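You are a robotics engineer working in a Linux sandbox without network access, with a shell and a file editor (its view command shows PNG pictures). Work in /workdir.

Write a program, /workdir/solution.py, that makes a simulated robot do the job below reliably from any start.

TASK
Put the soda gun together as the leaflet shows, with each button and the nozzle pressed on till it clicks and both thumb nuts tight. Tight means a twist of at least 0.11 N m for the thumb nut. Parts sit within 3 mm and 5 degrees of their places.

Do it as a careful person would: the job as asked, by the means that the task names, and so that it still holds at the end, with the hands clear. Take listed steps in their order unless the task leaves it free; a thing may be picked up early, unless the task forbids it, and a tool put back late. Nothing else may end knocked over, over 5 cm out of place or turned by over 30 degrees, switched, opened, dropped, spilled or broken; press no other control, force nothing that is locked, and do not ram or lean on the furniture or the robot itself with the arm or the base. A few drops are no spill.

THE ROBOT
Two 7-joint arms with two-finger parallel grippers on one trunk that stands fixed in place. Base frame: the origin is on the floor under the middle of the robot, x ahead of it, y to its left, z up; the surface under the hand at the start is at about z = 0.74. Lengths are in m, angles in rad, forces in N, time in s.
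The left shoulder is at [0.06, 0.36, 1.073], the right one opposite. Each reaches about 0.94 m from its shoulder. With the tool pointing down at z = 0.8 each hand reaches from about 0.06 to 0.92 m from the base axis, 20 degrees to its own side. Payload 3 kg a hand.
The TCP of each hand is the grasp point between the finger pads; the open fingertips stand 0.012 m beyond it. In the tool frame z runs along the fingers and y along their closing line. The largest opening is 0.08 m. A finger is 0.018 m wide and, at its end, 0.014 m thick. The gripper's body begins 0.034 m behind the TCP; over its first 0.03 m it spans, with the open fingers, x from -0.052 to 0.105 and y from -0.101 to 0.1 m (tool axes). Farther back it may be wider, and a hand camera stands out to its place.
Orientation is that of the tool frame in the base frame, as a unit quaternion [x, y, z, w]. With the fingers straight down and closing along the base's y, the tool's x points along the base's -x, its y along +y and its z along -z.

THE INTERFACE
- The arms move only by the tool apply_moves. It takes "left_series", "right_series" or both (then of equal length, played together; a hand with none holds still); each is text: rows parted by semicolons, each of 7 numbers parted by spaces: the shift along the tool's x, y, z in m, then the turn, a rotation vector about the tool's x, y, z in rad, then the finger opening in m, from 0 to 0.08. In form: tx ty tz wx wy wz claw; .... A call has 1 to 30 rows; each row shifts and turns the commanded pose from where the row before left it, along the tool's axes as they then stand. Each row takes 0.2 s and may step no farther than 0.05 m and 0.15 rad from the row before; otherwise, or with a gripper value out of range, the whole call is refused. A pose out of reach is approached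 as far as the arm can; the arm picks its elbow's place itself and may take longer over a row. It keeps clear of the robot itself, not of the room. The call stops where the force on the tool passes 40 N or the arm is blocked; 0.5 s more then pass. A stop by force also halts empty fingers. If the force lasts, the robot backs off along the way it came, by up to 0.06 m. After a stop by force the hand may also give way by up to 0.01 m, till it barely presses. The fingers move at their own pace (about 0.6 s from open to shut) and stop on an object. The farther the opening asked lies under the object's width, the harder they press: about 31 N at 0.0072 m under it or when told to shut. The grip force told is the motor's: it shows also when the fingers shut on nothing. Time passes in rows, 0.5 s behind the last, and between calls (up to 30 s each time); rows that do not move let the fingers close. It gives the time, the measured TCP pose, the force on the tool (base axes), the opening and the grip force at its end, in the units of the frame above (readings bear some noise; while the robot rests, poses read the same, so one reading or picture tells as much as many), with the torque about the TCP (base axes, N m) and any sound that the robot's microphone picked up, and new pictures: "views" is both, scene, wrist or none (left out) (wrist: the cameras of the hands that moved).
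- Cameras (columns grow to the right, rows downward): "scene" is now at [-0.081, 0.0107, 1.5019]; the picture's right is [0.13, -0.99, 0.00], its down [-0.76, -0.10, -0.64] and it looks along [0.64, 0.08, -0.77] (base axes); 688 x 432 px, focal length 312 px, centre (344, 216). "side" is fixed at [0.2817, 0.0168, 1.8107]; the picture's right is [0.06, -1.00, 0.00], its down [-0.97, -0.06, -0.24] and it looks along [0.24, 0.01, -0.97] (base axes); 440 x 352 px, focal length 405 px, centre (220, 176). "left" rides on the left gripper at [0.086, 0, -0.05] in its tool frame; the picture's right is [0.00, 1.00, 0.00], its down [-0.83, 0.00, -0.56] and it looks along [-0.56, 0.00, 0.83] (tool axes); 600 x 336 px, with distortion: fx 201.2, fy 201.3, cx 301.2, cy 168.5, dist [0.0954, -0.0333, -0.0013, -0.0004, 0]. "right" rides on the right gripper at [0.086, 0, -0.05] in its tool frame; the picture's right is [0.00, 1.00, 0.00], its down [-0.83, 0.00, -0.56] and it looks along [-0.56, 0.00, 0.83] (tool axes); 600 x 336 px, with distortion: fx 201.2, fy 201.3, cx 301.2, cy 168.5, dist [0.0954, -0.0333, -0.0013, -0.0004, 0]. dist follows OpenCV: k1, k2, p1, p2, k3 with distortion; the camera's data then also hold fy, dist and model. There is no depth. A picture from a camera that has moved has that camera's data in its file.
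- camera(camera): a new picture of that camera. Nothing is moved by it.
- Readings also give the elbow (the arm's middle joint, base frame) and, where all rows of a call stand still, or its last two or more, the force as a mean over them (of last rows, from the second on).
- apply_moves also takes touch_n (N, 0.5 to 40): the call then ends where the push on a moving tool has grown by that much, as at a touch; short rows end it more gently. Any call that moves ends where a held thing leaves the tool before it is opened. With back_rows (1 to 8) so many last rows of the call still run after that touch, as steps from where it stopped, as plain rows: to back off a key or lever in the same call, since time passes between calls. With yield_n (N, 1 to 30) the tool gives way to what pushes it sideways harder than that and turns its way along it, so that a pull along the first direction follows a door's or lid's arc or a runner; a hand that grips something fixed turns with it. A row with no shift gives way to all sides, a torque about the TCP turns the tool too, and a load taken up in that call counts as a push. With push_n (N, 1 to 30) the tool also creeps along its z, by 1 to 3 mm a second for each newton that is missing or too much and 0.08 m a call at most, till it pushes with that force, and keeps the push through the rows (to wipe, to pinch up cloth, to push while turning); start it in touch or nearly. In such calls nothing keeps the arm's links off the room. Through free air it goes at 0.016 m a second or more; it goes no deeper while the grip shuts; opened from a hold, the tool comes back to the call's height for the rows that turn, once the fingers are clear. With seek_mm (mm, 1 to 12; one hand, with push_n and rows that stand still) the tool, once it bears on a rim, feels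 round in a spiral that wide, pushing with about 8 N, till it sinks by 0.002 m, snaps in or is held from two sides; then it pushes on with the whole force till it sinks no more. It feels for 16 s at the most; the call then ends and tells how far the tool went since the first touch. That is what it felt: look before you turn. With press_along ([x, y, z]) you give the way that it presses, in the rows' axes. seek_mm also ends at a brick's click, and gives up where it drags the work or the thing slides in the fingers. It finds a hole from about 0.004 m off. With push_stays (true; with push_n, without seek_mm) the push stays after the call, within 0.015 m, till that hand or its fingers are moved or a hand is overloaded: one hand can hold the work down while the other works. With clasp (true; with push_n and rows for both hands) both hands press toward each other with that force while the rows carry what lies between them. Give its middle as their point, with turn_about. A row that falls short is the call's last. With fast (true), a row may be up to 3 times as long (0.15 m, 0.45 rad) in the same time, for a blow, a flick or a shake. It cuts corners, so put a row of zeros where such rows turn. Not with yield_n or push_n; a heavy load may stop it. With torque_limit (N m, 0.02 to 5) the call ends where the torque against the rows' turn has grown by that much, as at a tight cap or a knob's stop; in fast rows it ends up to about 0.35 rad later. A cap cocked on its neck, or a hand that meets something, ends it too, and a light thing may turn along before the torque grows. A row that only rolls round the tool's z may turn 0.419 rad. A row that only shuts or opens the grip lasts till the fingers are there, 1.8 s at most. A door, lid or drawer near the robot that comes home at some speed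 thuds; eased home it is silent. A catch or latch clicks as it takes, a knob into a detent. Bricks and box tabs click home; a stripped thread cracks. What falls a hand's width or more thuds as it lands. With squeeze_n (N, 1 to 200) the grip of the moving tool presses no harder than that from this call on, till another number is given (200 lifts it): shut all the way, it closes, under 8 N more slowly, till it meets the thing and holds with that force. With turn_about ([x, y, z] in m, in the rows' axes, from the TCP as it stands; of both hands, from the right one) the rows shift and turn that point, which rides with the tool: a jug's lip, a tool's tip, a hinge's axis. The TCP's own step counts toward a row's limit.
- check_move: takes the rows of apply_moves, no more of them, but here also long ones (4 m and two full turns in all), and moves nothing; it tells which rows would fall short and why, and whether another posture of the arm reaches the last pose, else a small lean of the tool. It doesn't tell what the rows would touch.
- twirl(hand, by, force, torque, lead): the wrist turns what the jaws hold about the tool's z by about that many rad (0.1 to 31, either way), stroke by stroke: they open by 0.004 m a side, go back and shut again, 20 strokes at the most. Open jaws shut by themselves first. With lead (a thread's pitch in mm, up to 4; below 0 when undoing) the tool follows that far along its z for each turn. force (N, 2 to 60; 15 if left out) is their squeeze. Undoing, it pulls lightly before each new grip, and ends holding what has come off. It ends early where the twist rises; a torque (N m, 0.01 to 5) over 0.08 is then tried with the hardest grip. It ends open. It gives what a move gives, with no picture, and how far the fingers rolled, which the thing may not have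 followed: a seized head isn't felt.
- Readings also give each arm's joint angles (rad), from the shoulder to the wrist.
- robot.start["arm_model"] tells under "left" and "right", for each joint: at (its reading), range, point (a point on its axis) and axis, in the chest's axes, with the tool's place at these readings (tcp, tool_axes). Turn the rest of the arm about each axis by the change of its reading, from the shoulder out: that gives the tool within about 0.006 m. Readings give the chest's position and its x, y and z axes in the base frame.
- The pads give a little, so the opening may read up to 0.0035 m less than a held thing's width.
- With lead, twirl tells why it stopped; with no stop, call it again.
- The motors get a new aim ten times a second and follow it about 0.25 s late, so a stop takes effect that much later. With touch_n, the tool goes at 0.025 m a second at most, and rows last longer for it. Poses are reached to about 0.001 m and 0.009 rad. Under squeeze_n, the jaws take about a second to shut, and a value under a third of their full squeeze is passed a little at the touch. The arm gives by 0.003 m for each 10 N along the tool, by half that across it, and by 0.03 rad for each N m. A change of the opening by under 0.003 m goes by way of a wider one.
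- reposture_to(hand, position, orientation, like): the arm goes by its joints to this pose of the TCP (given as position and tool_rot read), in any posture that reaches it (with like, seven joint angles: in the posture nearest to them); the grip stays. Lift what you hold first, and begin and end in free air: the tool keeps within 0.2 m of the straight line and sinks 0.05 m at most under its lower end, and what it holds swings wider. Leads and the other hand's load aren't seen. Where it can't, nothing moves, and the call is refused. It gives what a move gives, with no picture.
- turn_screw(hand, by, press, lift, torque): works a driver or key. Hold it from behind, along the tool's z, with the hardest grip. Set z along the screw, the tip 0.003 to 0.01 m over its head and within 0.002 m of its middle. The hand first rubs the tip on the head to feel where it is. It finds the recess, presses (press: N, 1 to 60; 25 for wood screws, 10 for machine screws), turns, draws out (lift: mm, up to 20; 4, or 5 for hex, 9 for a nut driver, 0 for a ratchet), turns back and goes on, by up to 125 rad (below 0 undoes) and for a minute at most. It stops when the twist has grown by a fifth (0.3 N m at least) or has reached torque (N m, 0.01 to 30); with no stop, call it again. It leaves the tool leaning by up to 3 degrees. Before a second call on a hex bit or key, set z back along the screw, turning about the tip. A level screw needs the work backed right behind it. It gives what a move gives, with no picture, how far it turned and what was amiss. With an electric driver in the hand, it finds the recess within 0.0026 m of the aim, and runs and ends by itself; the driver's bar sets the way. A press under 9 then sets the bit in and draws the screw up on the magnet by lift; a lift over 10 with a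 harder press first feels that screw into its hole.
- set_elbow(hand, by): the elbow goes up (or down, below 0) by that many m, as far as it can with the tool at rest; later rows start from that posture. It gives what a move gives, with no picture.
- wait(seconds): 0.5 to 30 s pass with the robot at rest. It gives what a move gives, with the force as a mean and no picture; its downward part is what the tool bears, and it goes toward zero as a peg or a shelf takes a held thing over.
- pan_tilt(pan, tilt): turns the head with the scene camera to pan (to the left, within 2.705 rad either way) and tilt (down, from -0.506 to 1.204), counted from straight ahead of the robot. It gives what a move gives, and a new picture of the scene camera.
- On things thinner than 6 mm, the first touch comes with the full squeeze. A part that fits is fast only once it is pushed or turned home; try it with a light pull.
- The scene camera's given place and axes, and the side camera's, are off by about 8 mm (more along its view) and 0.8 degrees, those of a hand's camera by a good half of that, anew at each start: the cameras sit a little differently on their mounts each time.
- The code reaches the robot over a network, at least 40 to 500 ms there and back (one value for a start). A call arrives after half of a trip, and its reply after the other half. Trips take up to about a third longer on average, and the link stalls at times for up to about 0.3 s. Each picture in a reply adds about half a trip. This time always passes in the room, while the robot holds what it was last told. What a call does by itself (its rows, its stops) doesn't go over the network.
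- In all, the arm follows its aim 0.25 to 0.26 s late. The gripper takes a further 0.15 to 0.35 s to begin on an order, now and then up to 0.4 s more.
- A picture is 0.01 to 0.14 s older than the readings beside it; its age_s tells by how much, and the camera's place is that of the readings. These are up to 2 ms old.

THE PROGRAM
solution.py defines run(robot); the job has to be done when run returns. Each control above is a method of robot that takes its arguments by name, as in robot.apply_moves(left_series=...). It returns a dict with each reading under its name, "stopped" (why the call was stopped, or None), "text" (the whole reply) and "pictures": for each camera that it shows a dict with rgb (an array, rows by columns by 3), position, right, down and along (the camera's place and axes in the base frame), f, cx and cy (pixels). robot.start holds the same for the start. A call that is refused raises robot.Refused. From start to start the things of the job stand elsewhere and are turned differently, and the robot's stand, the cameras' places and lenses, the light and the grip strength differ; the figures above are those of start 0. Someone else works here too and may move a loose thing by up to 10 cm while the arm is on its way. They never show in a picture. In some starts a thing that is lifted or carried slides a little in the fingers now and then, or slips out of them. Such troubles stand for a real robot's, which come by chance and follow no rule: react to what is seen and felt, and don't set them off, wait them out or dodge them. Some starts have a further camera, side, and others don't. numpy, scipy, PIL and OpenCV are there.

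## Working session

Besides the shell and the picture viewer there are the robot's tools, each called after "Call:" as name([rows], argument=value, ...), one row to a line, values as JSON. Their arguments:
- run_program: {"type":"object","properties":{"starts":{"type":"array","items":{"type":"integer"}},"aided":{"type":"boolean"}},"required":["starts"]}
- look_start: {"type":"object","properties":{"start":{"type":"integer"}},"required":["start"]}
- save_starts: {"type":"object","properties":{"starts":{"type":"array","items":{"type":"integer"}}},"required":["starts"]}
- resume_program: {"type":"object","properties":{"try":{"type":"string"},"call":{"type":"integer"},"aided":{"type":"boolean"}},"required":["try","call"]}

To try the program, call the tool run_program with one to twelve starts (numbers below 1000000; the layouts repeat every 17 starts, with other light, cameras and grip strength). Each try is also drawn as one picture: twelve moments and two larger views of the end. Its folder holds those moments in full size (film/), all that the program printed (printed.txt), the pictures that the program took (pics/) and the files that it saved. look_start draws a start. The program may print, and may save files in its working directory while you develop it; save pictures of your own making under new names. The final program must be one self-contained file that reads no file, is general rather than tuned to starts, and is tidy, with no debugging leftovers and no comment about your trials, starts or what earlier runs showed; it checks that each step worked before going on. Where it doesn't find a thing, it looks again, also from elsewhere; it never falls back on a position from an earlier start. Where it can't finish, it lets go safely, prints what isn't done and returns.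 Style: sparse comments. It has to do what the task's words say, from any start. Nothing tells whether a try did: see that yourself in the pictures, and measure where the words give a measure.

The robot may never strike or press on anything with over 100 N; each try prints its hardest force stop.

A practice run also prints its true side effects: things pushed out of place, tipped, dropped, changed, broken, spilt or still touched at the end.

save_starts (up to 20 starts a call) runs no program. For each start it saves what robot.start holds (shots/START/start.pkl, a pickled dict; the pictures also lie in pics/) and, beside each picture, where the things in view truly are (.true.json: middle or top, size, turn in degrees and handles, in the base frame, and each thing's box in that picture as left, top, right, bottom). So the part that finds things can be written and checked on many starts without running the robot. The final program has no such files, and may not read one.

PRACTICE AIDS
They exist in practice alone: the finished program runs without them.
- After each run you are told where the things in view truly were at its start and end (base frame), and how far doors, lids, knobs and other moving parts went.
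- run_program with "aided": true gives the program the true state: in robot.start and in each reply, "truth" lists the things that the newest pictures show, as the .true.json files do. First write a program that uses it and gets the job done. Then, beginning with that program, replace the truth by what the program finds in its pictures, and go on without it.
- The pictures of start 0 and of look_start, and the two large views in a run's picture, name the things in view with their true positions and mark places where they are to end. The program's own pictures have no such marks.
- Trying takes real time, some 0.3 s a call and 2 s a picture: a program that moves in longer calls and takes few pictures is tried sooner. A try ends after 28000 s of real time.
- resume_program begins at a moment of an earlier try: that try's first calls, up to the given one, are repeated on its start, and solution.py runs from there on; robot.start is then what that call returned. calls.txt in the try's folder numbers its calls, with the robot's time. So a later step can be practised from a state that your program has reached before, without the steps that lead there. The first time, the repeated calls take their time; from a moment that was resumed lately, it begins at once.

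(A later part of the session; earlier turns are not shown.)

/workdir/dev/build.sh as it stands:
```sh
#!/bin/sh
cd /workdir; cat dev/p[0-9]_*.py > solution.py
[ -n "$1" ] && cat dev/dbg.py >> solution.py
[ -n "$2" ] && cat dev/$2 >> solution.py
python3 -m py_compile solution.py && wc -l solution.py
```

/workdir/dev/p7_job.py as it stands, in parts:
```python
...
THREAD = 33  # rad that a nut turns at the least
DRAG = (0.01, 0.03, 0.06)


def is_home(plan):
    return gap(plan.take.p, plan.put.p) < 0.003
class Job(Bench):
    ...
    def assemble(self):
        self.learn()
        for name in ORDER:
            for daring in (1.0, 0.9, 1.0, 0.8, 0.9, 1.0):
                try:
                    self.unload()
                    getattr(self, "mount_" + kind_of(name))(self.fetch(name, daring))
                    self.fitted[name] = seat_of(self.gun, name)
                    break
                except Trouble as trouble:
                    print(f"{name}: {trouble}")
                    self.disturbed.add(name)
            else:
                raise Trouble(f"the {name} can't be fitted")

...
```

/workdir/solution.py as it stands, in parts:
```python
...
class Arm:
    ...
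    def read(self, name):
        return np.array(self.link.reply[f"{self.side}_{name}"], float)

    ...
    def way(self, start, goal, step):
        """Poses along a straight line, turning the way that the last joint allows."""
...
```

View /workdir/runs/032_start104/film.png

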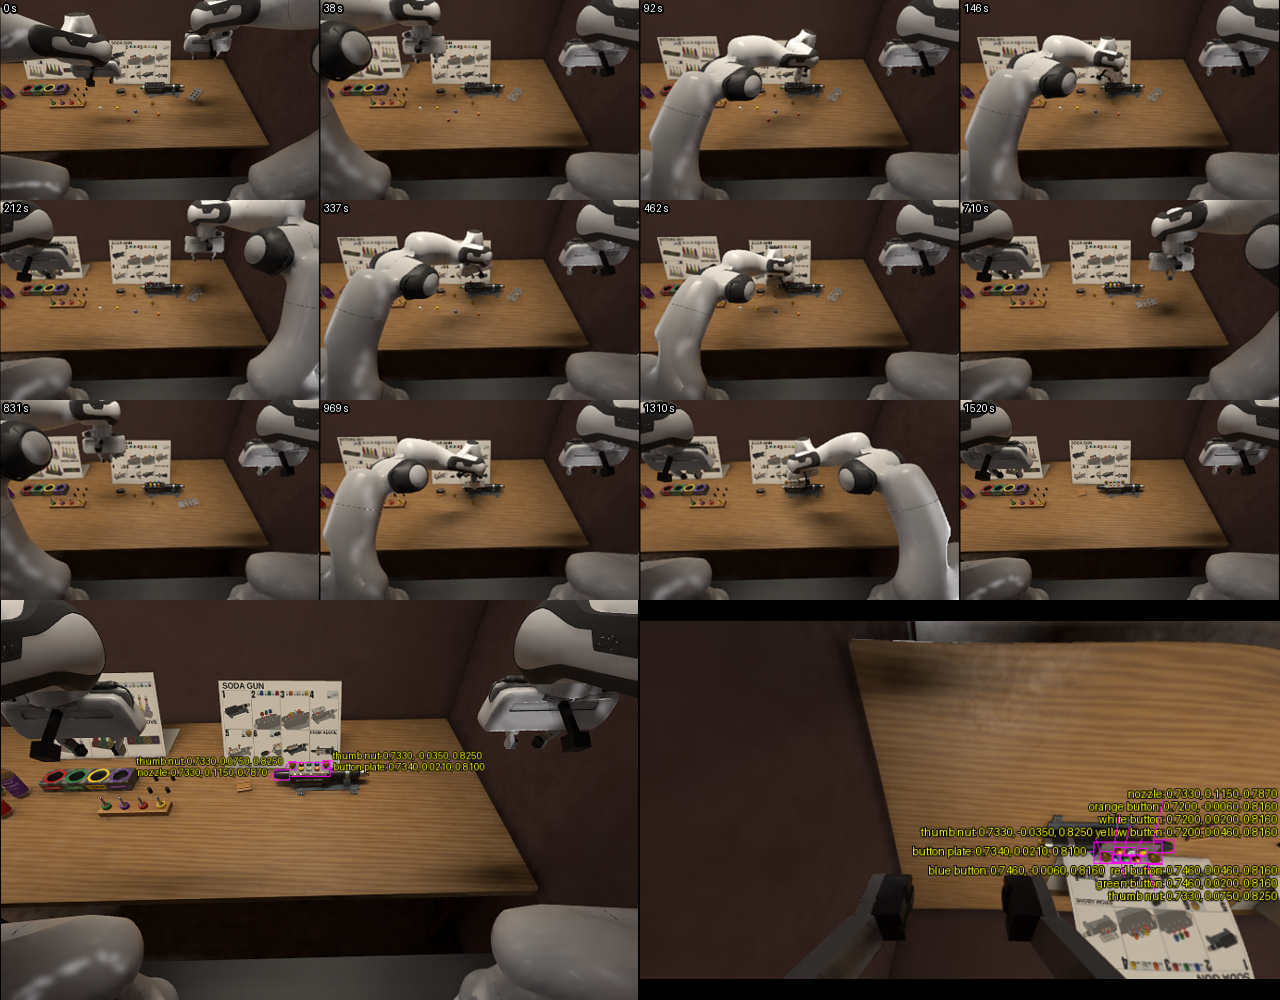

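```bash
cd /workdir && cat dev/nuts.py; for s in 97 98 104; do echo == $s; grep -n -B6 -A3 "torque_limit" runs/032_start$s/log.txt | cut -c1-260; done
```

```text
import sys, glob, re
for d in sorted(glob.glob(f'/workdir/runs/{sys.argv[1]}*/log.txt')):
    out=[]; cur=None
    for l in open(d):
        if l.startswith('>> mount_nut'): cur=[]; out.append(cur)
        m=re.search(r"twirl.* p\[[^,]*, [^,]*, ([\d.]+)\].*'fingers rolled': ([\d.-]+)",l)
        if m: cur.append((float(m[2]),float(m[1]),'*' if 'asked' in l else ''))
        m=re.search(r"torque_limit.* g(\d+) m([\d.-]+)(.*)",l)
        if m: cur.append((0,0,f'g{m[1]} m{m[2]}'+('!' if len(m[3])>25 else '')))
    print(d.split('/')[-2], ' | '.join(f"{sum(c[0] for c in n):.1f} z{min(c[1] for c in n if c[1])}: "+' '.join(f'{c[0]:.1f}{c[2]}' if c[1] else c[2] for c in n) for n in out if n))
== 97
297-#230 t516 r apply 2  p[683.3, -24.7, 100.0] F[-0.5, -0.5, -0.3] w38.0 g0 m-0.03 j0.0 e-0.23  
298-#231 t574 r twirl 1 {'by': 13, 'force': 15, 'torque': 0.125, 'lead': 0.8} p[682.7, -24.8, 98.5] F[0.3, -0.4, 0.6] w32.9 g0 m-0.02 j0.3 e-0.26 {'fingers rolled': 12.095, 'strokes': 7} the twist at the wrist rose to the torque asked for
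299-#232 t575 r apply 2  p[682.6, -24.8, 100.7] F[0.3, 0.3, 0.4] w38.0 g0 m0.02 j0.3 e-0.26  
300-#233 t587 r twirl 1 {'by': 13, 'force': 15, 'torque': 0.125, 'lead': 0.8} p[682.8, -25.5, 101.4] F[-0.3, -0.3, -0.7] w34.0 g0 m-0.01 j0.3 e-0.26 {'fingers rolled': 0.035, 'strokes': 2} the twist at the wrist rose to the torque asked for
301-#234 t589 r apply 2  p[682.6, -25.4, 100.7] F[-0.3, 0.5, -0.7] w37.9 g0 m0.0 j0.3 e-0.26  
302-#235 t590 r apply 3 {'squeeze_n': 200} p[682.6, -25.4, 100.7] F[0.7, 0.2, -0.5] w20.7 g26 m-0.01 j0.3 e-0.26  
303:#236 t597 r apply 25 {'torque_limit': 0.4} p[682.7, -25.2, 101.3] F[-1.3, 0.3, 2.9] w20.8 g25 m0.02 j0.2 e-0.25  
304-#237 t599 r apply 3  p[682.6, -25.0, 100.1] F[-0.6, -0.1, 0.7] w37.5 g0 m-0.02 j0.2 e-0.25  
305-#238 t600 r apply 3  p[682.3, -25.6, 139.6] F[-0.4, 0.4, -0.3] w37.5 g0 m-0.01 j0.2 e-0.26  
306->> plan_for rear nut
--
332-#257 t732 r twirl 1 {'by': 13, 'force': 15, 'torque': 0.125, 'lead': 0.8} p[682.9, -134.9, 97.3] F[-0.4, 0.4, 0.4] w32.8 g0 m0.02 j0.0 e-0.27 {'fingers rolled': 13.003, 'strokes': 6} 
333-#258 t733 r apply 2  p[683.0, -134.8, 99.9] F[0.7, -0.3, -0.5] w38.2 g0 m0.02 j0.0 e-0.27  
334-#259 t790 r twirl 1 {'by': 13, 'force': 15, 'torque': 0.125, 'lead': 0.8} p[682.4, -134.9, 98.0] F[0.2, -0.3, -0.9] w32.9 g0 m-0.02 j0.1 e-0.29 {'fingers rolled': 11.589, 'strokes': 7} the twist at the wrist rose to the torque asked for
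335-#260 t791 r apply 2  p[682.6, -135.0, 99.2] F[0.2, 0.2, -0.2] w38.1 g0 m0.01 j0.1 e-0.29  
336-#261 t803 r twirl 1 {'by': 13, 'force': 15, 'torque': 0.125, 'lead': 0.8} p[682.6, -135.0, 99.2] F[0.9, -0.4, -0.1] w33.2 g0 m-0.01 j0.1 e-0.29 {'fingers rolled': 0.035, 'strokes': 2} the twist at the wrist rose to the torque asked for
337-#262 t805 r apply 3 {'squeeze_n': 200} p[682.6, -135.0, 99.2] F[0.4, -0.7, 0.3] w21.0 g25 m-0.01 j0.1 e-0.29  
338:#263 t813 r apply 25 {'torque_limit': 0.4} p[683.0, -134.8, 99.2] F[1.0, 0.2, -0.4] w21.1 g26 m0.15 j0.0 e-0.28  
339-#264 t814 r apply 3  p[683.0, -134.8, 99.2] F[-0.4, 1.0, 0.3] w37.8 g0 m0.02 j0.0 e-0.28  
340-#265 t816 r apply 3  p[682.6, -134.8, 139.8] F[0.0, -0.3, 0.4] w37.8 g0 m0.01 j0.0 e-0.28  
341->> plan_for nozzle
== 98
449-#356 t757 r apply 2  p[732.9, -75.0, 98.0] F[0.5, -0.5, -0.2] w38.2 g0 m0.01 j0.0 e-0.25  
450-#357 t758 r apply 2  p[732.9, -75.1, 100.4] F[-0.8, -0.1, -0.5] w38.2 g0 m-0.02 j0.0 e-0.25  
451-#358 t759 r apply 2  p[733.0, -74.1, 99.4] F[-0.1, 0.0, 0.4] w38.2 g0 m-0.02 j0.0 e-0.25  
452-#359 t817 r twirl 1 {'by': 13, 'force': 15, 'torque': 0.125, 'lead': 0.8} p[733.3, -74.9, 98.3] F[-0.7, 0.2, 0.2] w33.0 g0 m0.0 j0.3 e-0.28 {'fingers rolled': 11.99, 'strokes': 6} the twist at the wrist rose to the torque asked for
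453-#360 t829 r twirl 1 {'by': 13, 'force': 15, 'torque': 0.125, 'lead': 0.8} p[733.4, -74.7, 98.3] F[0.0, -0.1, 0.2] w34.2 g0 m0.0 j0.2 e-0.28 {'fingers rolled': 0.035, 'strokes': 2} the twist at the wrist rose to the torque asked for
454-#361 t830 r apply 3 {'squeeze_n': 200} p[733.4, -74.8, 98.3] F[0.3, 0.5, 0.4] w21.0 g24 m-0.05 j0.2 e-0.28  
455:#362 t838 r apply 25 {'torque_limit': 0.4} p[733.3, -74.9, 98.3] F[-0.4, 0.7, 2.3] w20.9 g24 m0.02 j0.2 e-0.27  
456-#363 t839 r apply 3  p[733.0, -74.6, 98.0] F[-1.5, 1.4, 1.4] w37.3 g0 m0.06 j0.2 e-0.27  
457-#364 t840 r apply 3  p[734.2, -75.3, 138.1] F[-0.5, 0.2, 0.0] w38.0 g0 m0.0 j0.2 e-0.28  
458->> plan_for rear nut
--
546-#434 t1076 r twirl 1 {'by': 13, 'force': 15, 'torque': 0.125, 'lead': 0.8} p[732.8, -184.8, 98.3] F[0.1, 0.2, 0.6] w34.3 g0 m0.0 j-0.0 e-0.28 {'fingers rolled': 13.003, 'strokes': 6} 
547-#435 t1078 r apply 2  p[732.8, -184.8, 99.2] F[-0.3, 0.2, -0.1] w38.2 g0 m-0.01 j-0.0 e-0.28  
548-#436 t1137 r twirl 1 {'by': 13, 'force': 15, 'torque': 0.125, 'lead': 0.8} p[733.0, -184.9, 97.9] F[-0.7, 0.0, 0.7] w34.1 g0 m0.01 j0.1 e-0.30 {'fingers rolled': 11.554, 'strokes': 7} the twist at the wrist rose to the torque asked for
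549-#437 t1138 r apply 2  p[732.8, -185.1, 98.7] F[0.1, -0.2, -0.2] w38.3 g0 m-0.01 j0.1 e-0.30  
550-#438 t1150 r twirl 1 {'by': 13, 'force': 15, 'torque': 0.125, 'lead': 0.8} p[733.1, -185.1, 98.7] F[0.3, 0.3, 0.7] w33.0 g0 m-0.01 j0.0 e-0.30 {'fingers rolled': 0.035, 'strokes': 2} the twist at the wrist rose to the torque asked for
551-#439 t1152 r apply 3 {'squeeze_n': 200} p[733.1, -185.1, 98.7] F[0.9, 0.2, -0.3] w20.7 g24 m0.02 j0.0 e-0.29  
552:#440 t1161 r apply 25 {'torque_limit': 0.4} p[733.1, -185.2, 98.7] F[-3.1, 0.4, 0.4] w20.7 g24 m0.1 j-0.0 e-0.28  
553-#441 t1163 r apply 3  p[733.8, -185.9, 98.8] F[-0.1, -0.1, 0.3] w38.0 g0 m0.02 j-0.0 e-0.28  
554-#442 t1164 r apply 3  p[734.4, -184.8, 137.2] F[0.0, -0.4, -0.1] w38.0 g0 m0.03 j-0.0 e-0.29  
555->> plan_for nozzle
== 104
637-#499 t1116 l twirl 1 {'by': 13, 'force': 15, 'torque': 0.125, 'lead': 0.8} p[733.0, 75.6, 100.3] F[1.5, 0.3, 0.5] w33.2 g0 m0.01 j0.3 e0.28 {'fingers rolled': 13.003, 'strokes': 6} 
638-#500 t1173 l twirl 1 {'by': 13, 'force': 15, 'torque': 0.125, 'lead': 0.8} p[732.9, 75.4, 98.8] F[0.0, -1.2, -1.0] w33.2 g0 m0.03 j0.3 e0.29 {'fingers rolled': 12.305, 'strokes': 7} the twist at the wrist rose to the torque asked for
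639-#501 t1175 l apply 2  p[731.8, 75.4, 101.2] F[-0.1, 0.0, -0.6] w38.1 g0 m0.03 j0.3 e0.28  
640-#502 t1176 l apply 2  p[733.4, 75.2, 99.6] F[0.0, 0.0, -0.4] w38.1 g0 m0.01 j0.3 e0.29  
641-#503 t1189 l twirl 1 {'by': 13, 'force': 15, 'torque': 0.125, 'lead': 0.8} p[732.7, 75.3, 99.4] F[-0.5, 0.6, -1.3] w33.3 g0 m0.02 j0.3 e0.29 {'fingers rolled': 0.035, 'strokes': 2} the twist at the wrist rose to the torque asked for
642-#504 t1191 l apply 3 {'squeeze_n': 200} p[732.7, 75.3, 99.4] F[-0.7, 1.7, 0.9] w20.8 g32 m-0.04 j0.3 e0.29  
643:#505 t1201 l apply 25 {'torque_limit': 0.4} p[732.7, 75.2, 99.4] F[4.1, -0.6, -0.2] w20.8 g32 m0.06 j0.3 e0.29  
644-#506 t1203 l apply 3  p[731.8, 75.3, 99.5] F[0.8, 0.7, 0.3] w37.6 g0 m-0.01 j0.3 e0.29  
645-#507 t1204 l apply 3  p[732.8, 75.5, 139.7] F[0.0, 0.5, -0.2] w37.6 g0 m0.03 j0.4 e0.30  
646->> plan_for rear nut
--
687-#541 t1367 r twirl 1 {'by': 13, 'force': 15, 'torque': 0.125, 'lead': 0.8} p[733.3, -34.6, 97.9] F[0.0, 0.2, -0.1] w33.1 g0 m0.0 j-0.0 e-0.23 {'fingers rolled': 13.003, 'strokes': 6} 
688-#542 t1368 r apply 2  p[733.3, -34.7, 99.1] F[-0.1, 0.1, -0.1] w38.1 g0 m0.01 j-0.0 e-0.23  
689-#543 t1427 r twirl 1 {'by': 13, 'force': 15, 'torque': 0.125, 'lead': 0.8} p[733.0, -35.0, 98.2] F[0.3, 0.5, 0.2] w33.2 g0 m-0.05 j0.2 e-0.26 {'fingers rolled': 11.886, 'strokes': 6} the twist at the wrist rose to the torque asked for
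690-#544 t1428 r apply 2  p[732.9, -35.2, 99.8] F[0.1, -0.4, 1.2] w37.9 g0 m-0.05 j0.2 e-0.26  
691-#545 t1441 r twirl 1 {'by': 13, 'force': 15, 'torque': 0.125, 'lead': 0.8} p[732.9, -34.9, 99.9] F[0.5, 0.0, -0.4] w33.0 g0 m0.01 j0.2 e-0.26 {'fingers rolled': 0.035, 'strokes': 2} the twist at the wrist rose to the torque asked for
692-#546 t1443 r apply 3 {'squeeze_n': 200} p[733.0, -35.0, 99.9] F[1.2, 0.3, -0.2] w21.0 g32 m0.06 j0.2 e-0.26  
693:#547 t1451 r apply 25 {'torque_limit': 0.4} p[733.1, -34.7, 99.9] F[-0.1, 0.6, -0.8] w20.8 g32 m0.08 j0.2 e-0.25  
694-#548 t1452 r apply 3  p[733.1, -34.7, 99.9] F[0.6, 0.3, 0.2] w37.5 g0 m0.0 j0.2 e-0.25  
695-#549 t1454 r apply 3  p[733.1, -36.2, 139.9] F[-0.1, 0.0, 0.4] w37.5 g0 m0.03 j0.2 e-0.25  
696->> plan_for nozzle
```

```bash
cd /workdir && ls runs/023*/ runs/032_start97; grep -n -E "truth thumb|twirl|torque_limit|>> mount_nut|plan_for .* nut" runs/023*/log.txt | cut -c1-250 | head -70; cat runs/023*/printed.txt | head -60
```

```text
runs/023_start47/:
calls.txt
film
film.png
pics
printed.txt
solution.py

runs/032_start97:
calls.txt
film
film.png
log.txt
pics
printed.txt
solution.py
views.pkl
-152.0
0.04 2.845 7 the twist at the wrist rose to the torque asked for  42.0
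0.04 0.035 2 the twist at the wrist rose to the torque asked for  37.0
0.06 0.035 2 the twist at the wrist rose to the torque asked for  31.0
0.08 0.035 2 the twist at the wrist rose to the torque asked for  28.0
0.1 0.035 2 the twist at the wrist rose to the torque asked for  27.0
0.12 0.035 2 the twist at the wrist rose to the torque asked for  22.0
0.14 0.035 2 the twist at the wrist rose to the torque asked for  19.0
0.14 0.035 2 the twist at the wrist rose to the torque asked for  18.0
0.17 0.384 2 the twist at the wrist rose to the torque asked for  17.0
0.17 0.401 2 the twist at the wrist rose to the torque asked for  17.0
0.2 1.955 4 the twist at the wrist rose to the torque asked for  19.0
0.2 6.004 4 None  14.0
0.25 6.004 3 None  11.0
0.25 4.974 4 the twist at the wrist rose to the torque asked for  9.0
0.3 6.004 3 None  7.0
0.3 6.004 4 None  7.0
0.4 6.004 4 None  6.0
0.5 6.004 4 None  5.0
0.7 6.004 4 None  5.0grep: runs/023*/log.txt: No such file or directory
```

```bash
cd /workdir && cat > dev/t50.py <<'E'
import re,numpy as np
D={97:([(801,-107,-53),(671,-365,173)],-166,142),98:([(689,-78,139),(658,33,40)],-15,162),99:([(464,68,-47),(607,-71,-123)],-84,-119),
100:([(659,-311,165),(512,-191,-162)],159,132),101:([(574,-166,-44),(614,11,36)],29,-60),102:([(504,139,176),(598,-77,75)],145,66),
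103:([(699,-1,116),(629,-160,161)],61,125),104:([(614,36,-108),(691,159,-23)],-71,-113),105:([(683,155,-160),(615,-303,64)],142,49),
106:([(625,-150,-94),(660,-111,-1)],1,-104),107:([(815,185,139),(724,-210,109)],100,135),108:([(420,-186,-70),(349,6,-18)],-48,-105)}
for s,(st,f,r) in D.items():
    L=open(f'/workdir/runs/032_start{s}/log.txt').read()
    out=[]
    for name,end in (('front nut',f),('rear nut',r)):
        P=re.findall(rf'<< plan_for {name} .*take \[([-\d.]+), ([-\d.]+), [^]]*\] ([-\d.]+) put \[[^]]*\] ([-\d.]+) direct (\w+)',L)
        x,y=float(P[0][0]),float(P[0][1])
        y0=min(st,key=lambda n:np.hypot(n[0]-x,n[1]-y))[2]
        d=np.degrees(float(P[-1][3])-float(P[-1][2]))
        out.append(f"{(y0+d-end+180)%360-180+2160:7.0f} n={len(P)}")
    print(s,*out)
E
python3 dev/t50.py; grep -n -E "plan_for .* nut|twirl" runs/020_start47/log.txt | cut -c1-240; cat runs/023_start47/calls.txt | head -3; grep -n "def run" -A40 runs/023_start47/solution.py | tail -45
```

```text
97    2184 n=1    2187 n=1
98    2184 n=1    2156 n=2
99    2208 n=1    2205 n=1
100    2215 n=1    2181 n=1
101    2189 n=1    2190 n=1
102    2190 n=1    2212 n=1
103    2185 n=1    2202 n=1
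104    2226 n=1    2184 n=1
105    2190 n=1    2193 n=1
106    2148 n=2    2205 n=1
107    2190 n=1    2192 n=1
108    2209 n=1    2193 n=1
296:>> plan_for front nut
297:<< plan_for front nut cost 0.12 right (0.0, 0.0195, 0.0, 0.0, 0.0) take [657.0, 32.9, 19.5] 1.31 put [732.0, -74.9, 94.5] 6.98 direct True
323:#248 t679 r twirl 1 {'by': 15, 'force': 15, 'torque': 0.14, 'lead': 0.8} p[733.0, -74.9, 97.2] F[-0.3, -1.0, -0.6] w34.4 j0.3 e-0.28 {'fingers rolled': 14.992, 'strokes': 8} 
324:#249 t749 r twirl 1 {'by': 15, 'force': 15, 'torque': 0.14, 'lead': 0.8} p[733.4, -75.4, 98.8] F[-0.1, 0.4, 0.6] w34.2 j-0.2 e-0.21 {'fingers rolled': 10.996, 'strokes': 8} 
325:#250 t812 r twirl 1 {'by': 15, 'force': 15, 'torque': 0.14, 'lead': 0.8} p[733.1, -75.0, 97.5] F[-0.4, -0.2, -0.4] w33.2 j0.2 e-0.27 {'fingers rolled': 11.31, 'strokes': 7} the twist at the wrist rose to the torque asked for
326:#251 t825 r twirl 1 {'by': 15, 'force': 15, 'torque': 0.14, 'lead': 0.8} p[733.2, -75.0, 97.5] F[0.0, -0.2, -0.7] w33.2 j0.2 e-0.27 {'fingers rolled': 0.017, 'strokes': 2} the twist at the wrist rose to the torque asked for
329:>> plan_for rear nut
330:<< plan_for rear nut cost 0.76 right (0.0, 0.0261, -0.4, 0.0, 0.0) take [685.9, -78.0, 26.1] 3.15 put [598.7, 1.8, 26.1] 7.50 direct False
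356:>> plan_for rear nut
357:<< plan_for rear nut cost 0.11 right (0.0, 0.0195, 0.0, 0.0, 0.0) take [598.0, 0.0, 19.5] 6.81 put [732.0, -184.9, 94.5] 6.81 direct True
384:#293 t986 r twirl 1 {'by': 15, 'force': 15, 'torque': 0.14, 'lead': 0.8} p[733.2, -184.8, 97.0] F[-0.2, -0.7, -0.2] w34.3 j0.1 e-0.31 {'fingers rolled': 12.374, 'strokes': 8} the twist at the wrist rose to the torque asked for
385:#294 t1015 r twirl 1 {'by': 15, 'force': 15, 'torque': 0.14, 'lead': 0.8} p[733.0, -184.9, 96.9] F[-0.7, 1.0, -0.2] w34.3 j0.1 e-0.30 {'fingers rolled': 3.142, 'strokes': 4} the twist at the wrist rose to the torque asked for
386:#295 t1086 r twirl 1 {'by': 15, 'force': 15, 'torque': 0.14, 'lead': 0.8} p[732.9, -185.0, 96.6] F[0.5, -0.9, -0.2] w34.1 j0.1 e-0.31 {'fingers rolled': 14.992, 'strokes': 8} 
387:#296 t1112 r twirl 1 {'by': 15, 'force': 15, 'torque': 0.14, 'lead': 0.8} p[733.0, -184.9, 96.1] F[0.2, 0.8, 0.2] w21.0 j0.3 e-0.33 {'fingers rolled': 2.286, 'strokes': 4} it has come off its thread and is still held
388:#297 t1125 r twirl 1 {'by': 15, 'force': 15, 'torque': 0.14, 'lead': 0.8} p[733.7, -184.4, 96.6] F[0.4, -0.7, 0.4] w33.0 j0.2 e-0.32 {'fingers rolled': 0.401, 'strokes': 2} the twist at the wrist rose to the torque asked for
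1 1.1 s apply_moves
2 3.2 s reposture_to
3 5.7 s apply_moves
1125:def run(robot):
1126-    job = Job(robot)
1127-    for step in (job.assemble, job.retire, job.retire):
1128-        try:
1129-            step()
1130-        except Trouble as trouble:
1131-            print(f"Stopped: {trouble}")
1132-    left = [name for name in ORDER if name not in job.fitted]
1133-    print("Not done: " + ", ".join(left) if left else "The soda gun is assembled.")
1134-
1135:def run(robot):
1136-    link = Link(robot)
1137-    arm = Arm(link, "right"); arm.claw = 0.036
1138-    def nuts():
1139-        arm.claw = 0.036
1140-        r = arm.play([STILL], views="wrist")
1141-        return min((gap(t['centre'], arm.at), t['yaw']) for t in r['truth'] if 'nut' in t['name'])[1]
1142-    p = arm.pose
1143-    arm.go(p._replace(p=np.array([p.p[0], p.p[1], TABLE + 0.0995])), 0.0007)
1144-    print(nuts())
1145-    for tq in (0.04, 0.04, 0.06, 0.08, 0.1, 0.12, 0.14, 0.14, 0.17, 0.17, 0.2, 0.2, 0.25, 0.25, 0.3, 0.3, 0.4, 0.5, 0.7):
1146-        r = link.call("twirl", hand="right", by=6, force=15, torque=tq, lead=0.05)
1147-        print(tq, r["fingers rolled"], r["strokes"], r["stopped"], r.get("heard") or '', nuts())
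```

```bash
cd /workdir && grep -l -i crack runs/03*/log.txt
sh dev/build.sh && cat > dev/unused.py <<'E'
import ast,re,collections
src=open('/workdir/solution.py').read(); tree=ast.parse(src)
words=collections.Counter(re.findall(r'[A-Za-z_]\w*',re.sub(r'""".*?"""|#.*','',src)))
for n in ast.walk(tree):
    if isinstance(n,(ast.FunctionDef,ast.ClassDef)) and words[n.name]<2: print('def',n.name)
    if isinstance(n,ast.FunctionDef):
        loads={x.id for x in ast.walk(n) if isinstance(x,ast.Name) and isinstance(x.ctx,ast.Load)}
        for a in n.args.args:
            if a.arg not in loads and a.arg!='self': print('arg',n.name,a.arg)
        for x in ast.walk(n):
            if isinstance(x,ast.Name) and isinstance(x.ctx,ast.Store) and x.id not in loads and x.id!='_': print('var',n.name,x.id)
    if isinstance(n,ast.Attribute) and isinstance(n.ctx,ast.Store) and words[n.attr]<2: print('attr',n.attr)
for n in tree.body:
    if isinstance(n,ast.Assign):
        for x in ast.walk(n.targets[0]):
            if isinstance(x,ast.Name) and words[x.id]<2: print('const',x.id)
    if isinstance(n,(ast.Import,ast.ImportFrom)):
        for a in n.names:
            if words[a.asname or a.name]<2: print('import',a.name)
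E
python3 dev/unused.py; grep -n "#" solution.py | grep -v -- "-----" | wc -l; grep -c '"""' solution.py; sed -n 1,200p runs/032_start104/log.txt | sed -n 95,200p | cut -c1-200
```

```text
1310 solution.py
def run
def mount_button
def mount_plate
def mount_nut
def mount_nozzle
22
67
<< sight True [770.4, 117.0, 0.0] yaw 11 tilt 0
>> approach green
#82 t175 l apply 7  p[771.7, 117.2, 141.0] F[1.2, 0.6, 1.0] w31.6 g0 m-0.01 j0.0 e0.27  
#83 t177 l apply 3  p[771.4, 116.7, 95.9] F[0.2, -0.7, -1.2] w31.6 g0 m0.0 j0.0 e0.27  
#84 t180 l apply 3 {'touch_n': 8} p[771.5, 119.6, 45.4] F[-0.5, -0.8, 0.1] w31.6 g0 m0.05 j0.0 e0.27  
#85 t181 l apply 2 {'touch_n': 8} p[770.6, 117.7, 48.2] F[0.3, -0.6, -0.5] w31.6 g0 m0.01 j0.0 e0.27  
#86 t182 l apply 2 {'touch_n': 8} p[771.5, 117.7, 46.7] F[0.1, 0.2, 0.7] w31.6 g0 m0.02 j0.0 e0.27  
#87 t183 l apply 1 {'views': 'wrist'} p[771.5, 117.6, 46.7] F[0.3, 0.5, 0.7] w31.6 g0 m0.01 j0.0 e0.27  
<< approach green True
>> grasp green
#88 t185 l apply 2 {'touch_n': 8} p[769.5, 117.4, 17.4] F[-0.5, -0.3, 0.4] w31.6 g0 m0.01 j0.0 e0.27  
#89 t186 l apply 2 {'touch_n': 8} p[771.6, 117.3, 16.8] F[0.2, -0.1, 0.8] w31.6 g0 m0.0 j0.0 e0.27  
#90 t188 l apply 3 {'squeeze_n': 200} p[771.6, 117.2, 16.8] F[-0.1, -0.4, 0.3] w14.6 g32 m-0.02 j0.0 e0.27  
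>> mount_button
#91 t190 l apply 6  p[773.1, 117.9, 118.3] F[0.8, 0.8, 0.6] w0.1 g25 m-0.03 j0.0 e0.27 {'heard': 'thud'} 
#92 t191 l apply 3  p[772.9, 118.4, 118.7] F[-1.3, -0.1, 0.2] w0.1 g25 m0.01 j0.0 e0.27  stopped in row 1 (left hand): the held thing left the tool
!! mount_button the left arm was stopped: stopped in row 1 (left hand): the held thing left the tool; the commanded pose is now the measured one
#93 t192 l apply 3  p[773.2, 118.1, 118.0] F[-0.7, -0.7, -0.3] w0.1 g25 m-0.01 j0.0 e0.27  
>> search green
#94 t193 l apply 2  p[773.1, 117.8, 141.2] F[-0.1, 0.5, 0.9] w0.1 g25 m-0.03 j0.0 e0.27  
#95 t195 l apply 5  p[694.1, 145.7, 168.5] F[-0.3, 0.6, -0.1] w0.1 g25 m0.0 j0.0 e0.29  
#96 t198 l repos 1  p[399.5, 390.9, 409.8] F[-0.3, 0.7, 0.2] w0.1 g25 m-0.01 j-0.0 e0.35  
#97 t201 r apply 11  p[520.6, -250.7, 288.8] F[0.3, -0.5, -0.1] w80.1 g0 m-0.01 j0.2 e-0.34  
#98 t202 r apply 1 {'views': 'wrist'} p[520.3, -250.6, 288.7] F[0.0, 0.3, -0.5] w80.1 g0 m0.01 j0.2 e-0.34  
#99 t204 r apply 7  p[518.1, -16.6, 290.8] F[-0.5, -0.3, -0.2] w80.1 g0 m-0.02 j0.3 e-0.28  
#100 t205 r apply 1 {'views': 'wrist'} p[518.2, -16.8, 290.9] F[-0.1, 0.1, 0.0] w80.1 g0 m0.0 j0.3 e-0.28  
#101 t208 r apply 7  p[682.5, -41.1, 286.0] F[-0.3, -0.5, 0.7] w80.1 g0 m0.02 j0.2 e-0.26  
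#102 t209 r apply 1 {'views': 'wrist'} p[682.4, -41.1, 286.4] F[1.1, -0.5, 0.0] w80.1 g0 m0.0 j0.2 e-0.26  
#103 t211 r apply 7  p[681.6, -250.3, 291.6] F[-0.6, -0.6, -0.2] w80.1 g0 m0.02 j0.2 e-0.34  
#104 t212 r apply 1 {'views': 'wrist'} p[681.6, -250.1, 291.5] F[0.4, -0.9, 0.2] w80.1 g0 m0.04 j0.2 e-0.34  
#105 t213 r apply 3  p[634.9, -258.1, 321.3] F[-0.5, -0.3, 0.4] w80.1 g0 m-0.01 j0.2 e-0.34  
#106 t216 r repos 1  p[401.2, -389.7, 411.3] F[0.7, 0.3, 0.2] w80.1 g0 m-0.02 j0.0 e-0.35  
#107 t220 l apply 14  p[520.6, 248.7, 290.1] F[-0.1, 0.2, 0.5] w0.1 g25 m0.01 j0.2 e0.34  
#108 t220 l apply 1 {'views': 'wrist'} p[520.5, 249.0, 290.4] F[0.5, -0.6, 0.1] w0.1 g25 m0.01 j0.2 e0.34  
#109 t224 l apply 11  p[517.7, 20.9, 291.2] F[-0.1, 0.6, 0.1] w0.1 g25 m-0.02 j0.3 e0.29  
#110 t224 l apply 1 {'views': 'wrist'} p[517.7, 20.8, 291.2] F[-0.9, -0.5, 0.5] w0.1 g25 m0.0 j0.3 e0.29  
#111 t227 l apply 10  p[679.4, 40.9, 288.4] F[0.4, -0.2, 0.7] w0.1 g25 m-0.03 j0.2 e0.26  
#112 t228 l apply 1 {'views': 'wrist'} p[679.3, 40.8, 288.7] F[-0.1, -0.2, 0.0] w0.1 g25 m-0.01 j0.2 e0.26  
#113 t231 l apply 11  p[680.7, 248.1, 289.6] F[0.0, -0.4, 0.5] w0.1 g25 m0.01 j0.2 e0.34  
#114 t232 l apply 1 {'views': 'wrist'} p[680.6, 248.1, 289.7] F[0.1, -0.1, 0.5] w0.1 g25 m-0.01 j0.2 e0.34  
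<< search [772.2, 117.8, 0.0] yaw 6 tilt 0
>> plan_for green
<< plan_for green cost 0.38 left (0.0, 0.0199, -0.1, 0.0, 0.0) take [772.7, 118.0, 19.9] 0.45 put [745.3, 19.6, 87.4] 3.93 direct True
>> sight green
#115 t236 l apply 4  p[681.0, 249.2, 289.7] F[0.5, -0.2, 0.2] w31.9 g0 m0.0 j0.2 e0.34  
#116 t241 l repos 1  p[680.5, 247.9, 291.1] F[0.2, -1.4, -0.4] w31.9 g0 m-0.01 j0.0 e0.33  
#117 t244 l apply 13  p[728.2, 6.0, 142.7] F[-0.7, -0.1, -0.3] w31.9 g0 m-0.03 j0.1 e0.23  
#118 t245 l apply 1 {'views': 'wrist'} p[728.2, 6.2, 142.9] F[-1.2, -0.5, -0.1] w31.9 g0 m0.03 j0.1 e0.23  
#119 t246 l apply 3  p[728.7, 6.5, 141.4] F[0.4, -0.2, -0.5] w31.9 g0 m0.02 j0.2 e0.24  
#120 t252 l repos 1  p[728.2, 6.4, 144.5] F[-0.2, 1.1, -0.2] w31.9 g0 m-0.02 j-0.0 e0.22  
#121 t255 l apply 11  p[761.2, 237.0, 139.9] F[-0.3, -0.4, 0.1] w31.9 g0 m-0.01 j-0.0 e0.32  
#122 t256 l apply 1 {'views': 'wrist'} p[761.2, 236.8, 139.8] F[-0.4, 0.6, 1.4] w31.9 g0 m0.04 j-0.0 e0.32  
<< sight True [772.4, 117.3, 0.0] yaw 12 tilt 0
>> approach green
#123 t259 l apply 7  p[775.1, 118.1, 139.7] F[0.3, -0.2, -0.4] w31.9 g0 m0.02 j-0.0 e0.27  
#124 t260 l apply 3  p[772.1, 118.0, 99.1] F[-0.1, 0.4, 0.5] w31.9 g0 m0.02 j-0.0 e0.26  
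#125 t263 l apply 3 {'touch_n': 8} p[772.8, 117.2, 49.9] F[0.4, 0.2, -0.1] w31.9 g0 m0.0 j-0.0 e0.26  
#126 t264 l apply 1 {'views': 'wrist'} p[772.8, 117.1, 50.0] F[-0.4, 0.0, 0.6] w31.9 g0 m0.01 j-0.0 e0.26  
<< approach green True
>> grasp green
#127 t266 l apply 2 {'touch_n': 8} p[771.7, 118.6, 18.4] F[-0.4, -0.5, 0.5] w31.9 g0 m0.03 j-0.0 e0.26  
#128 t268 l apply 2 {'touch_n': 8} p[773.1, 117.8, 20.0] F[0.1, -0.1, 0.3] w31.9 g0 m0.0 j-0.0 e0.26  
#129 t270 l apply 3 {'squeeze_n': 200} p[773.2, 117.9, 20.1] F[0.3, 0.0, 0.4] w14.2 g32 m-0.04 j-0.0 e0.26  
#130 t271 l apply 3 {'touch_n': 5} p[776.0, 118.8, 40.8] F[-0.3, -0.4, -0.4] w14.2 g32 m0.04 j-0.0 e0.26  
>> mount_button
#131 t273 l apply 5  p[777.7, 116.8, 140.5] F[0.4, 0.2, -0.7] w14.2 g32 m0.01 j-0.0 e0.26  
#132 t276 l repos 1  p[778.3, 121.4, 139.1] F[0.1, -0.4, -1.0] w0.0 g25 m0.0 j0.0 e0.27 {'heard': 'thud'} stopped (left hand): the held thing left the tool
!! mount_button the left arm was stopped: stopped (left hand): the held thing left the tool; the commanded pose is now the measured one
#133 t277 l apply 3  p[778.1, 120.7, 139.3] F[-0.1, -0.2, -0.4] w0.0 g25 m0.0 j0.0 e0.27  
>> search green
#134 t279 l apply 4  p[720.9, 140.0, 168.8] F[0.4, 0.4, -1.2] w0.0 g25 m0.02 j0.1 e0.28  
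#135 t282 l repos 1  p[399.5, 390.7, 409.7] F[0.3, -0.9, -0.5] w0.0 g25 m0.01 j-0.0 e0.35  
#136 t285 r apply 11  p[519.9, -249.8, 289.9] F[0.5, 0.1, 0.2] w80.1 g0 m0.05 j0.2 e-0.34  
#137 t286 r apply 1 {'views': 'wrist'} p[519.9, -250.1, 290.0] F[-0.2, -0.2, -0.1] w80.1 g0 m-0.01 j0.2 e-0.34  
#138 t289 r apply 7  p[521.8, -19.6, 290.8] F[-0.7, 0.2, 0.6] w80.1 g0 m-0.01 j0.3 e-0.28  
#139 t290 r apply 1 {'views': 'wrist'} p[521.8, -19.8, 290.9] F[0.4, 0.2, 0.6] w80.1 g0 m0.01 j0.3 e-0.28  
#140 t292 r apply 7  p[681.0, -39.9, 286.3] F[1.1, -0.2, -0.4] w80.1 g0 m-0.01 j0.3 e-0.26  
#141 t293 r apply 1 {'views': 'wrist'} p[680.8, -39.8, 287.3] F[-0.4, 0.5, 0.3] w80.1 g0 m-0.01 j0.3 e-0.26  
#142 t295 r apply 7  p[678.4, -247.3, 288.5] F[-0.5, 0.1, 0.4] w80.1 g0 m-0.02 j0.2 e-0.34  
#143 t296 r apply 1 {'views': 'wrist'} p[678.5, -247.7, 288.4] F[-0.7, -0.1, 0.3] w80.1 g0 m-0.01 j0.2 e-0.34  
#144 t298 r apply 3  p[639.4, -255.4, 320.0] F[-0.1, 0.3, 0.1] w80.1 g0 m-0.02 j0.2 e-0.34  
#145 t300 r repos 1  p[400.5, -389.9, 411.0] F[0.6, 0.0, 1.3] w80.1 g0 m0.01 j0.0 e-0.34  
#146 t304 l apply 14  p[519.7, 249.2, 289.0] F[0.1, -0.1, -0.2] w0.0 g25 m0.01 j0.2 e0.34  
#147 t305 l apply 1 {'views': 'wrist'} p[519.7, 249.3, 289.0] F[0.5, 0.0, -0.6] w0.0 g25 m-0.04 j0.2 e0.34  
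#148 t308 l apply 11  p[520.7, 20.9, 290.1] F[0.3, -0.2, 0.5] w0.0 g26 m-0.01 j0.3 e0.28  
#149 t309 l apply 1 {'views': 'wrist'} p[520.1, 21.1, 290.3] F[-0.3, -0.1, -0.8] w0.0 g25 m0.0 j0.3 e0.28  
#150 t312 l apply 9  p[678.8, 39.1, 289.6] F[-0.3, 0.1, 0.1] w0.0 g25 m0.0 j0.2 e0.26  
#151 t313 l apply 1 {'views': 'wrist'} p[678.7, 39.1, 289.8] F[0.6, 0.5, 0.8] w0.0 g25 m0.0 j0.2 e0.26  
#152 t316 l apply 11  p[681.0, 250.9, 289.8] F[0.3, 0.4, 0.1] w0.0 g25 m0.01 j0.2 e0.34  
#153 t317 l apply 1 {'views': 'wrist'} p[681.0, 251.1, 289.8] F[0.4, -0.9, 0.2] w0.0 g25 m0.03 j0.2 e0.34  
<< search [775.7, 120.0, 0.0] yaw 8 tilt 0
>> plan_for green
<< plan_for green cost 0.39 left (0.0, 0.0199, -0.1, 0.0, 0.0) take [776.2, 120.2, 19.9] 0.31 put [745.3, 19.6, 87.4] 3.93 direct True
>> sight green
#154 t321 l apply 4  p[681.4, 251.6, 289.7] F[-0.6, 0.6, 0.5] w32.1 g0 m-0.01 j0.2 e0.34  
#155 t326 l repos 1  p[681.1, 251.2, 291.8] F[0.6, -0.4, 0.2] w32.1 g0 m-0.01 j0.1 e0.34  
#156 t329 l apply 13  p[733.8, 7.5, 140.0] F[-0.3, 0.2, 0.5] w32.1 g0 m0.0 j0.1 e0.23  
#157 t330 l apply 1 {'views': 'wrist'} p[733.8, 7.8, 139.9] F[0.5, -1.3, 0.3] w32.1 g0 m-0.01 j0.1 e0.23  
#158 t331 l apply 3  p[734.2, 8.3, 140.0] F[0.7, -0.1, 0.3] w32.1 g0 m-0.02 j0.2 e0.24  
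#159 t337 l repos 1  p[733.9, 8.1, 141.5] F[0.1, 0.1, -1.6] w32.1 g0 m-0.04 j-0.0 e0.22  
#160 t340 l apply 11  p[763.1, 238.3, 138.4] F[0.8, -0.7, -0.1] w32.1 g0 m0.0 j-0.0 e0.32  
#161 t340 l apply 1 {'views': 'wrist'} p[762.9, 237.9, 138.2] F[-0.3, 0.7, 0.2] w32.1 g0 m0.01 j-0.0 e0.32  
<< sight True [775.3, 121.6, 0.0] yaw 15 tilt 0
>> approach green
#162 t344 l apply 8  p[776.5, 122.3, 140.8] F[-0.3, -0.7, 0.3] w32.1 g0 m0.03 j0.0 e0.27  
#163 t345 l apply 3  p[775.5, 122.9, 99.7] F[0.6, -0.1, 0.0] w32.1 g0 m0.03 j0.0 e0.27  
```

```bash
cd /workdir && python3 - <<'E'
p='dev/p7_job.py'; s=open(p).read()
s=s.replace('''DRAG = (0.01, 0.03, 0.06)
''','''DRAG = (0.01, 0.03, 0.06)
# The highest cost of a plan, attempt by attempt: a lower one leads to another way.
DARING = (1.0, 0.9, 1.0, 0.8, 0.9, 1.0, 0.8, 1.0)
''')
s=s.replace("for daring in (1.0, 0.9, 1.0, 0.8, 0.9, 1.0):","for daring in DARING:")
s=s.replace('''        except Trouble as trouble:
            print(f"Stopped: {trouble}")''','''        except Exception as trouble:
            print(f"Stopped: {trouble}")''')
s=s.replace('''    job = Job(robot)
    for step in''','''    job = Job(robot)
    # Whatever ends the work, the hands let go and move clear.
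    for step in''')
open(p,'w').write(s)
E
sh dev/build.sh && tail -32 solution.py
```

```text
1313 solution.py

    def assemble(self):
        self.learn()
        for name in ORDER:
            for daring in DARING:
                try:
                    self.unload()
                    getattr(self, "mount_" + kind_of(name))(self.fetch(name, daring))
                    self.fitted[name] = seat_of(self.gun, name)
                    break
                except Trouble as trouble:
                    print(f"{name}: {trouble}")
                    self.disturbed.add(name)
            else:
                raise Trouble(f"the {name} can't be fitted")

    def retire(self):
        self.unload()
        for arm in self.arms:
            self.park(arm)


def run(robot):
    job = Job(robot)
    # Whatever ends the work, the hands let go and move clear.
    for step in (job.assemble, job.retire, job.retire):
        try:
            step()
        except Exception as trouble:
            print(f"Stopped: {trouble}")
    left = [name for name in ORDER if name not in job.fitted]
    print("Not done: " + ", ".join(left) if left else "The soda gun is assembled.")
```

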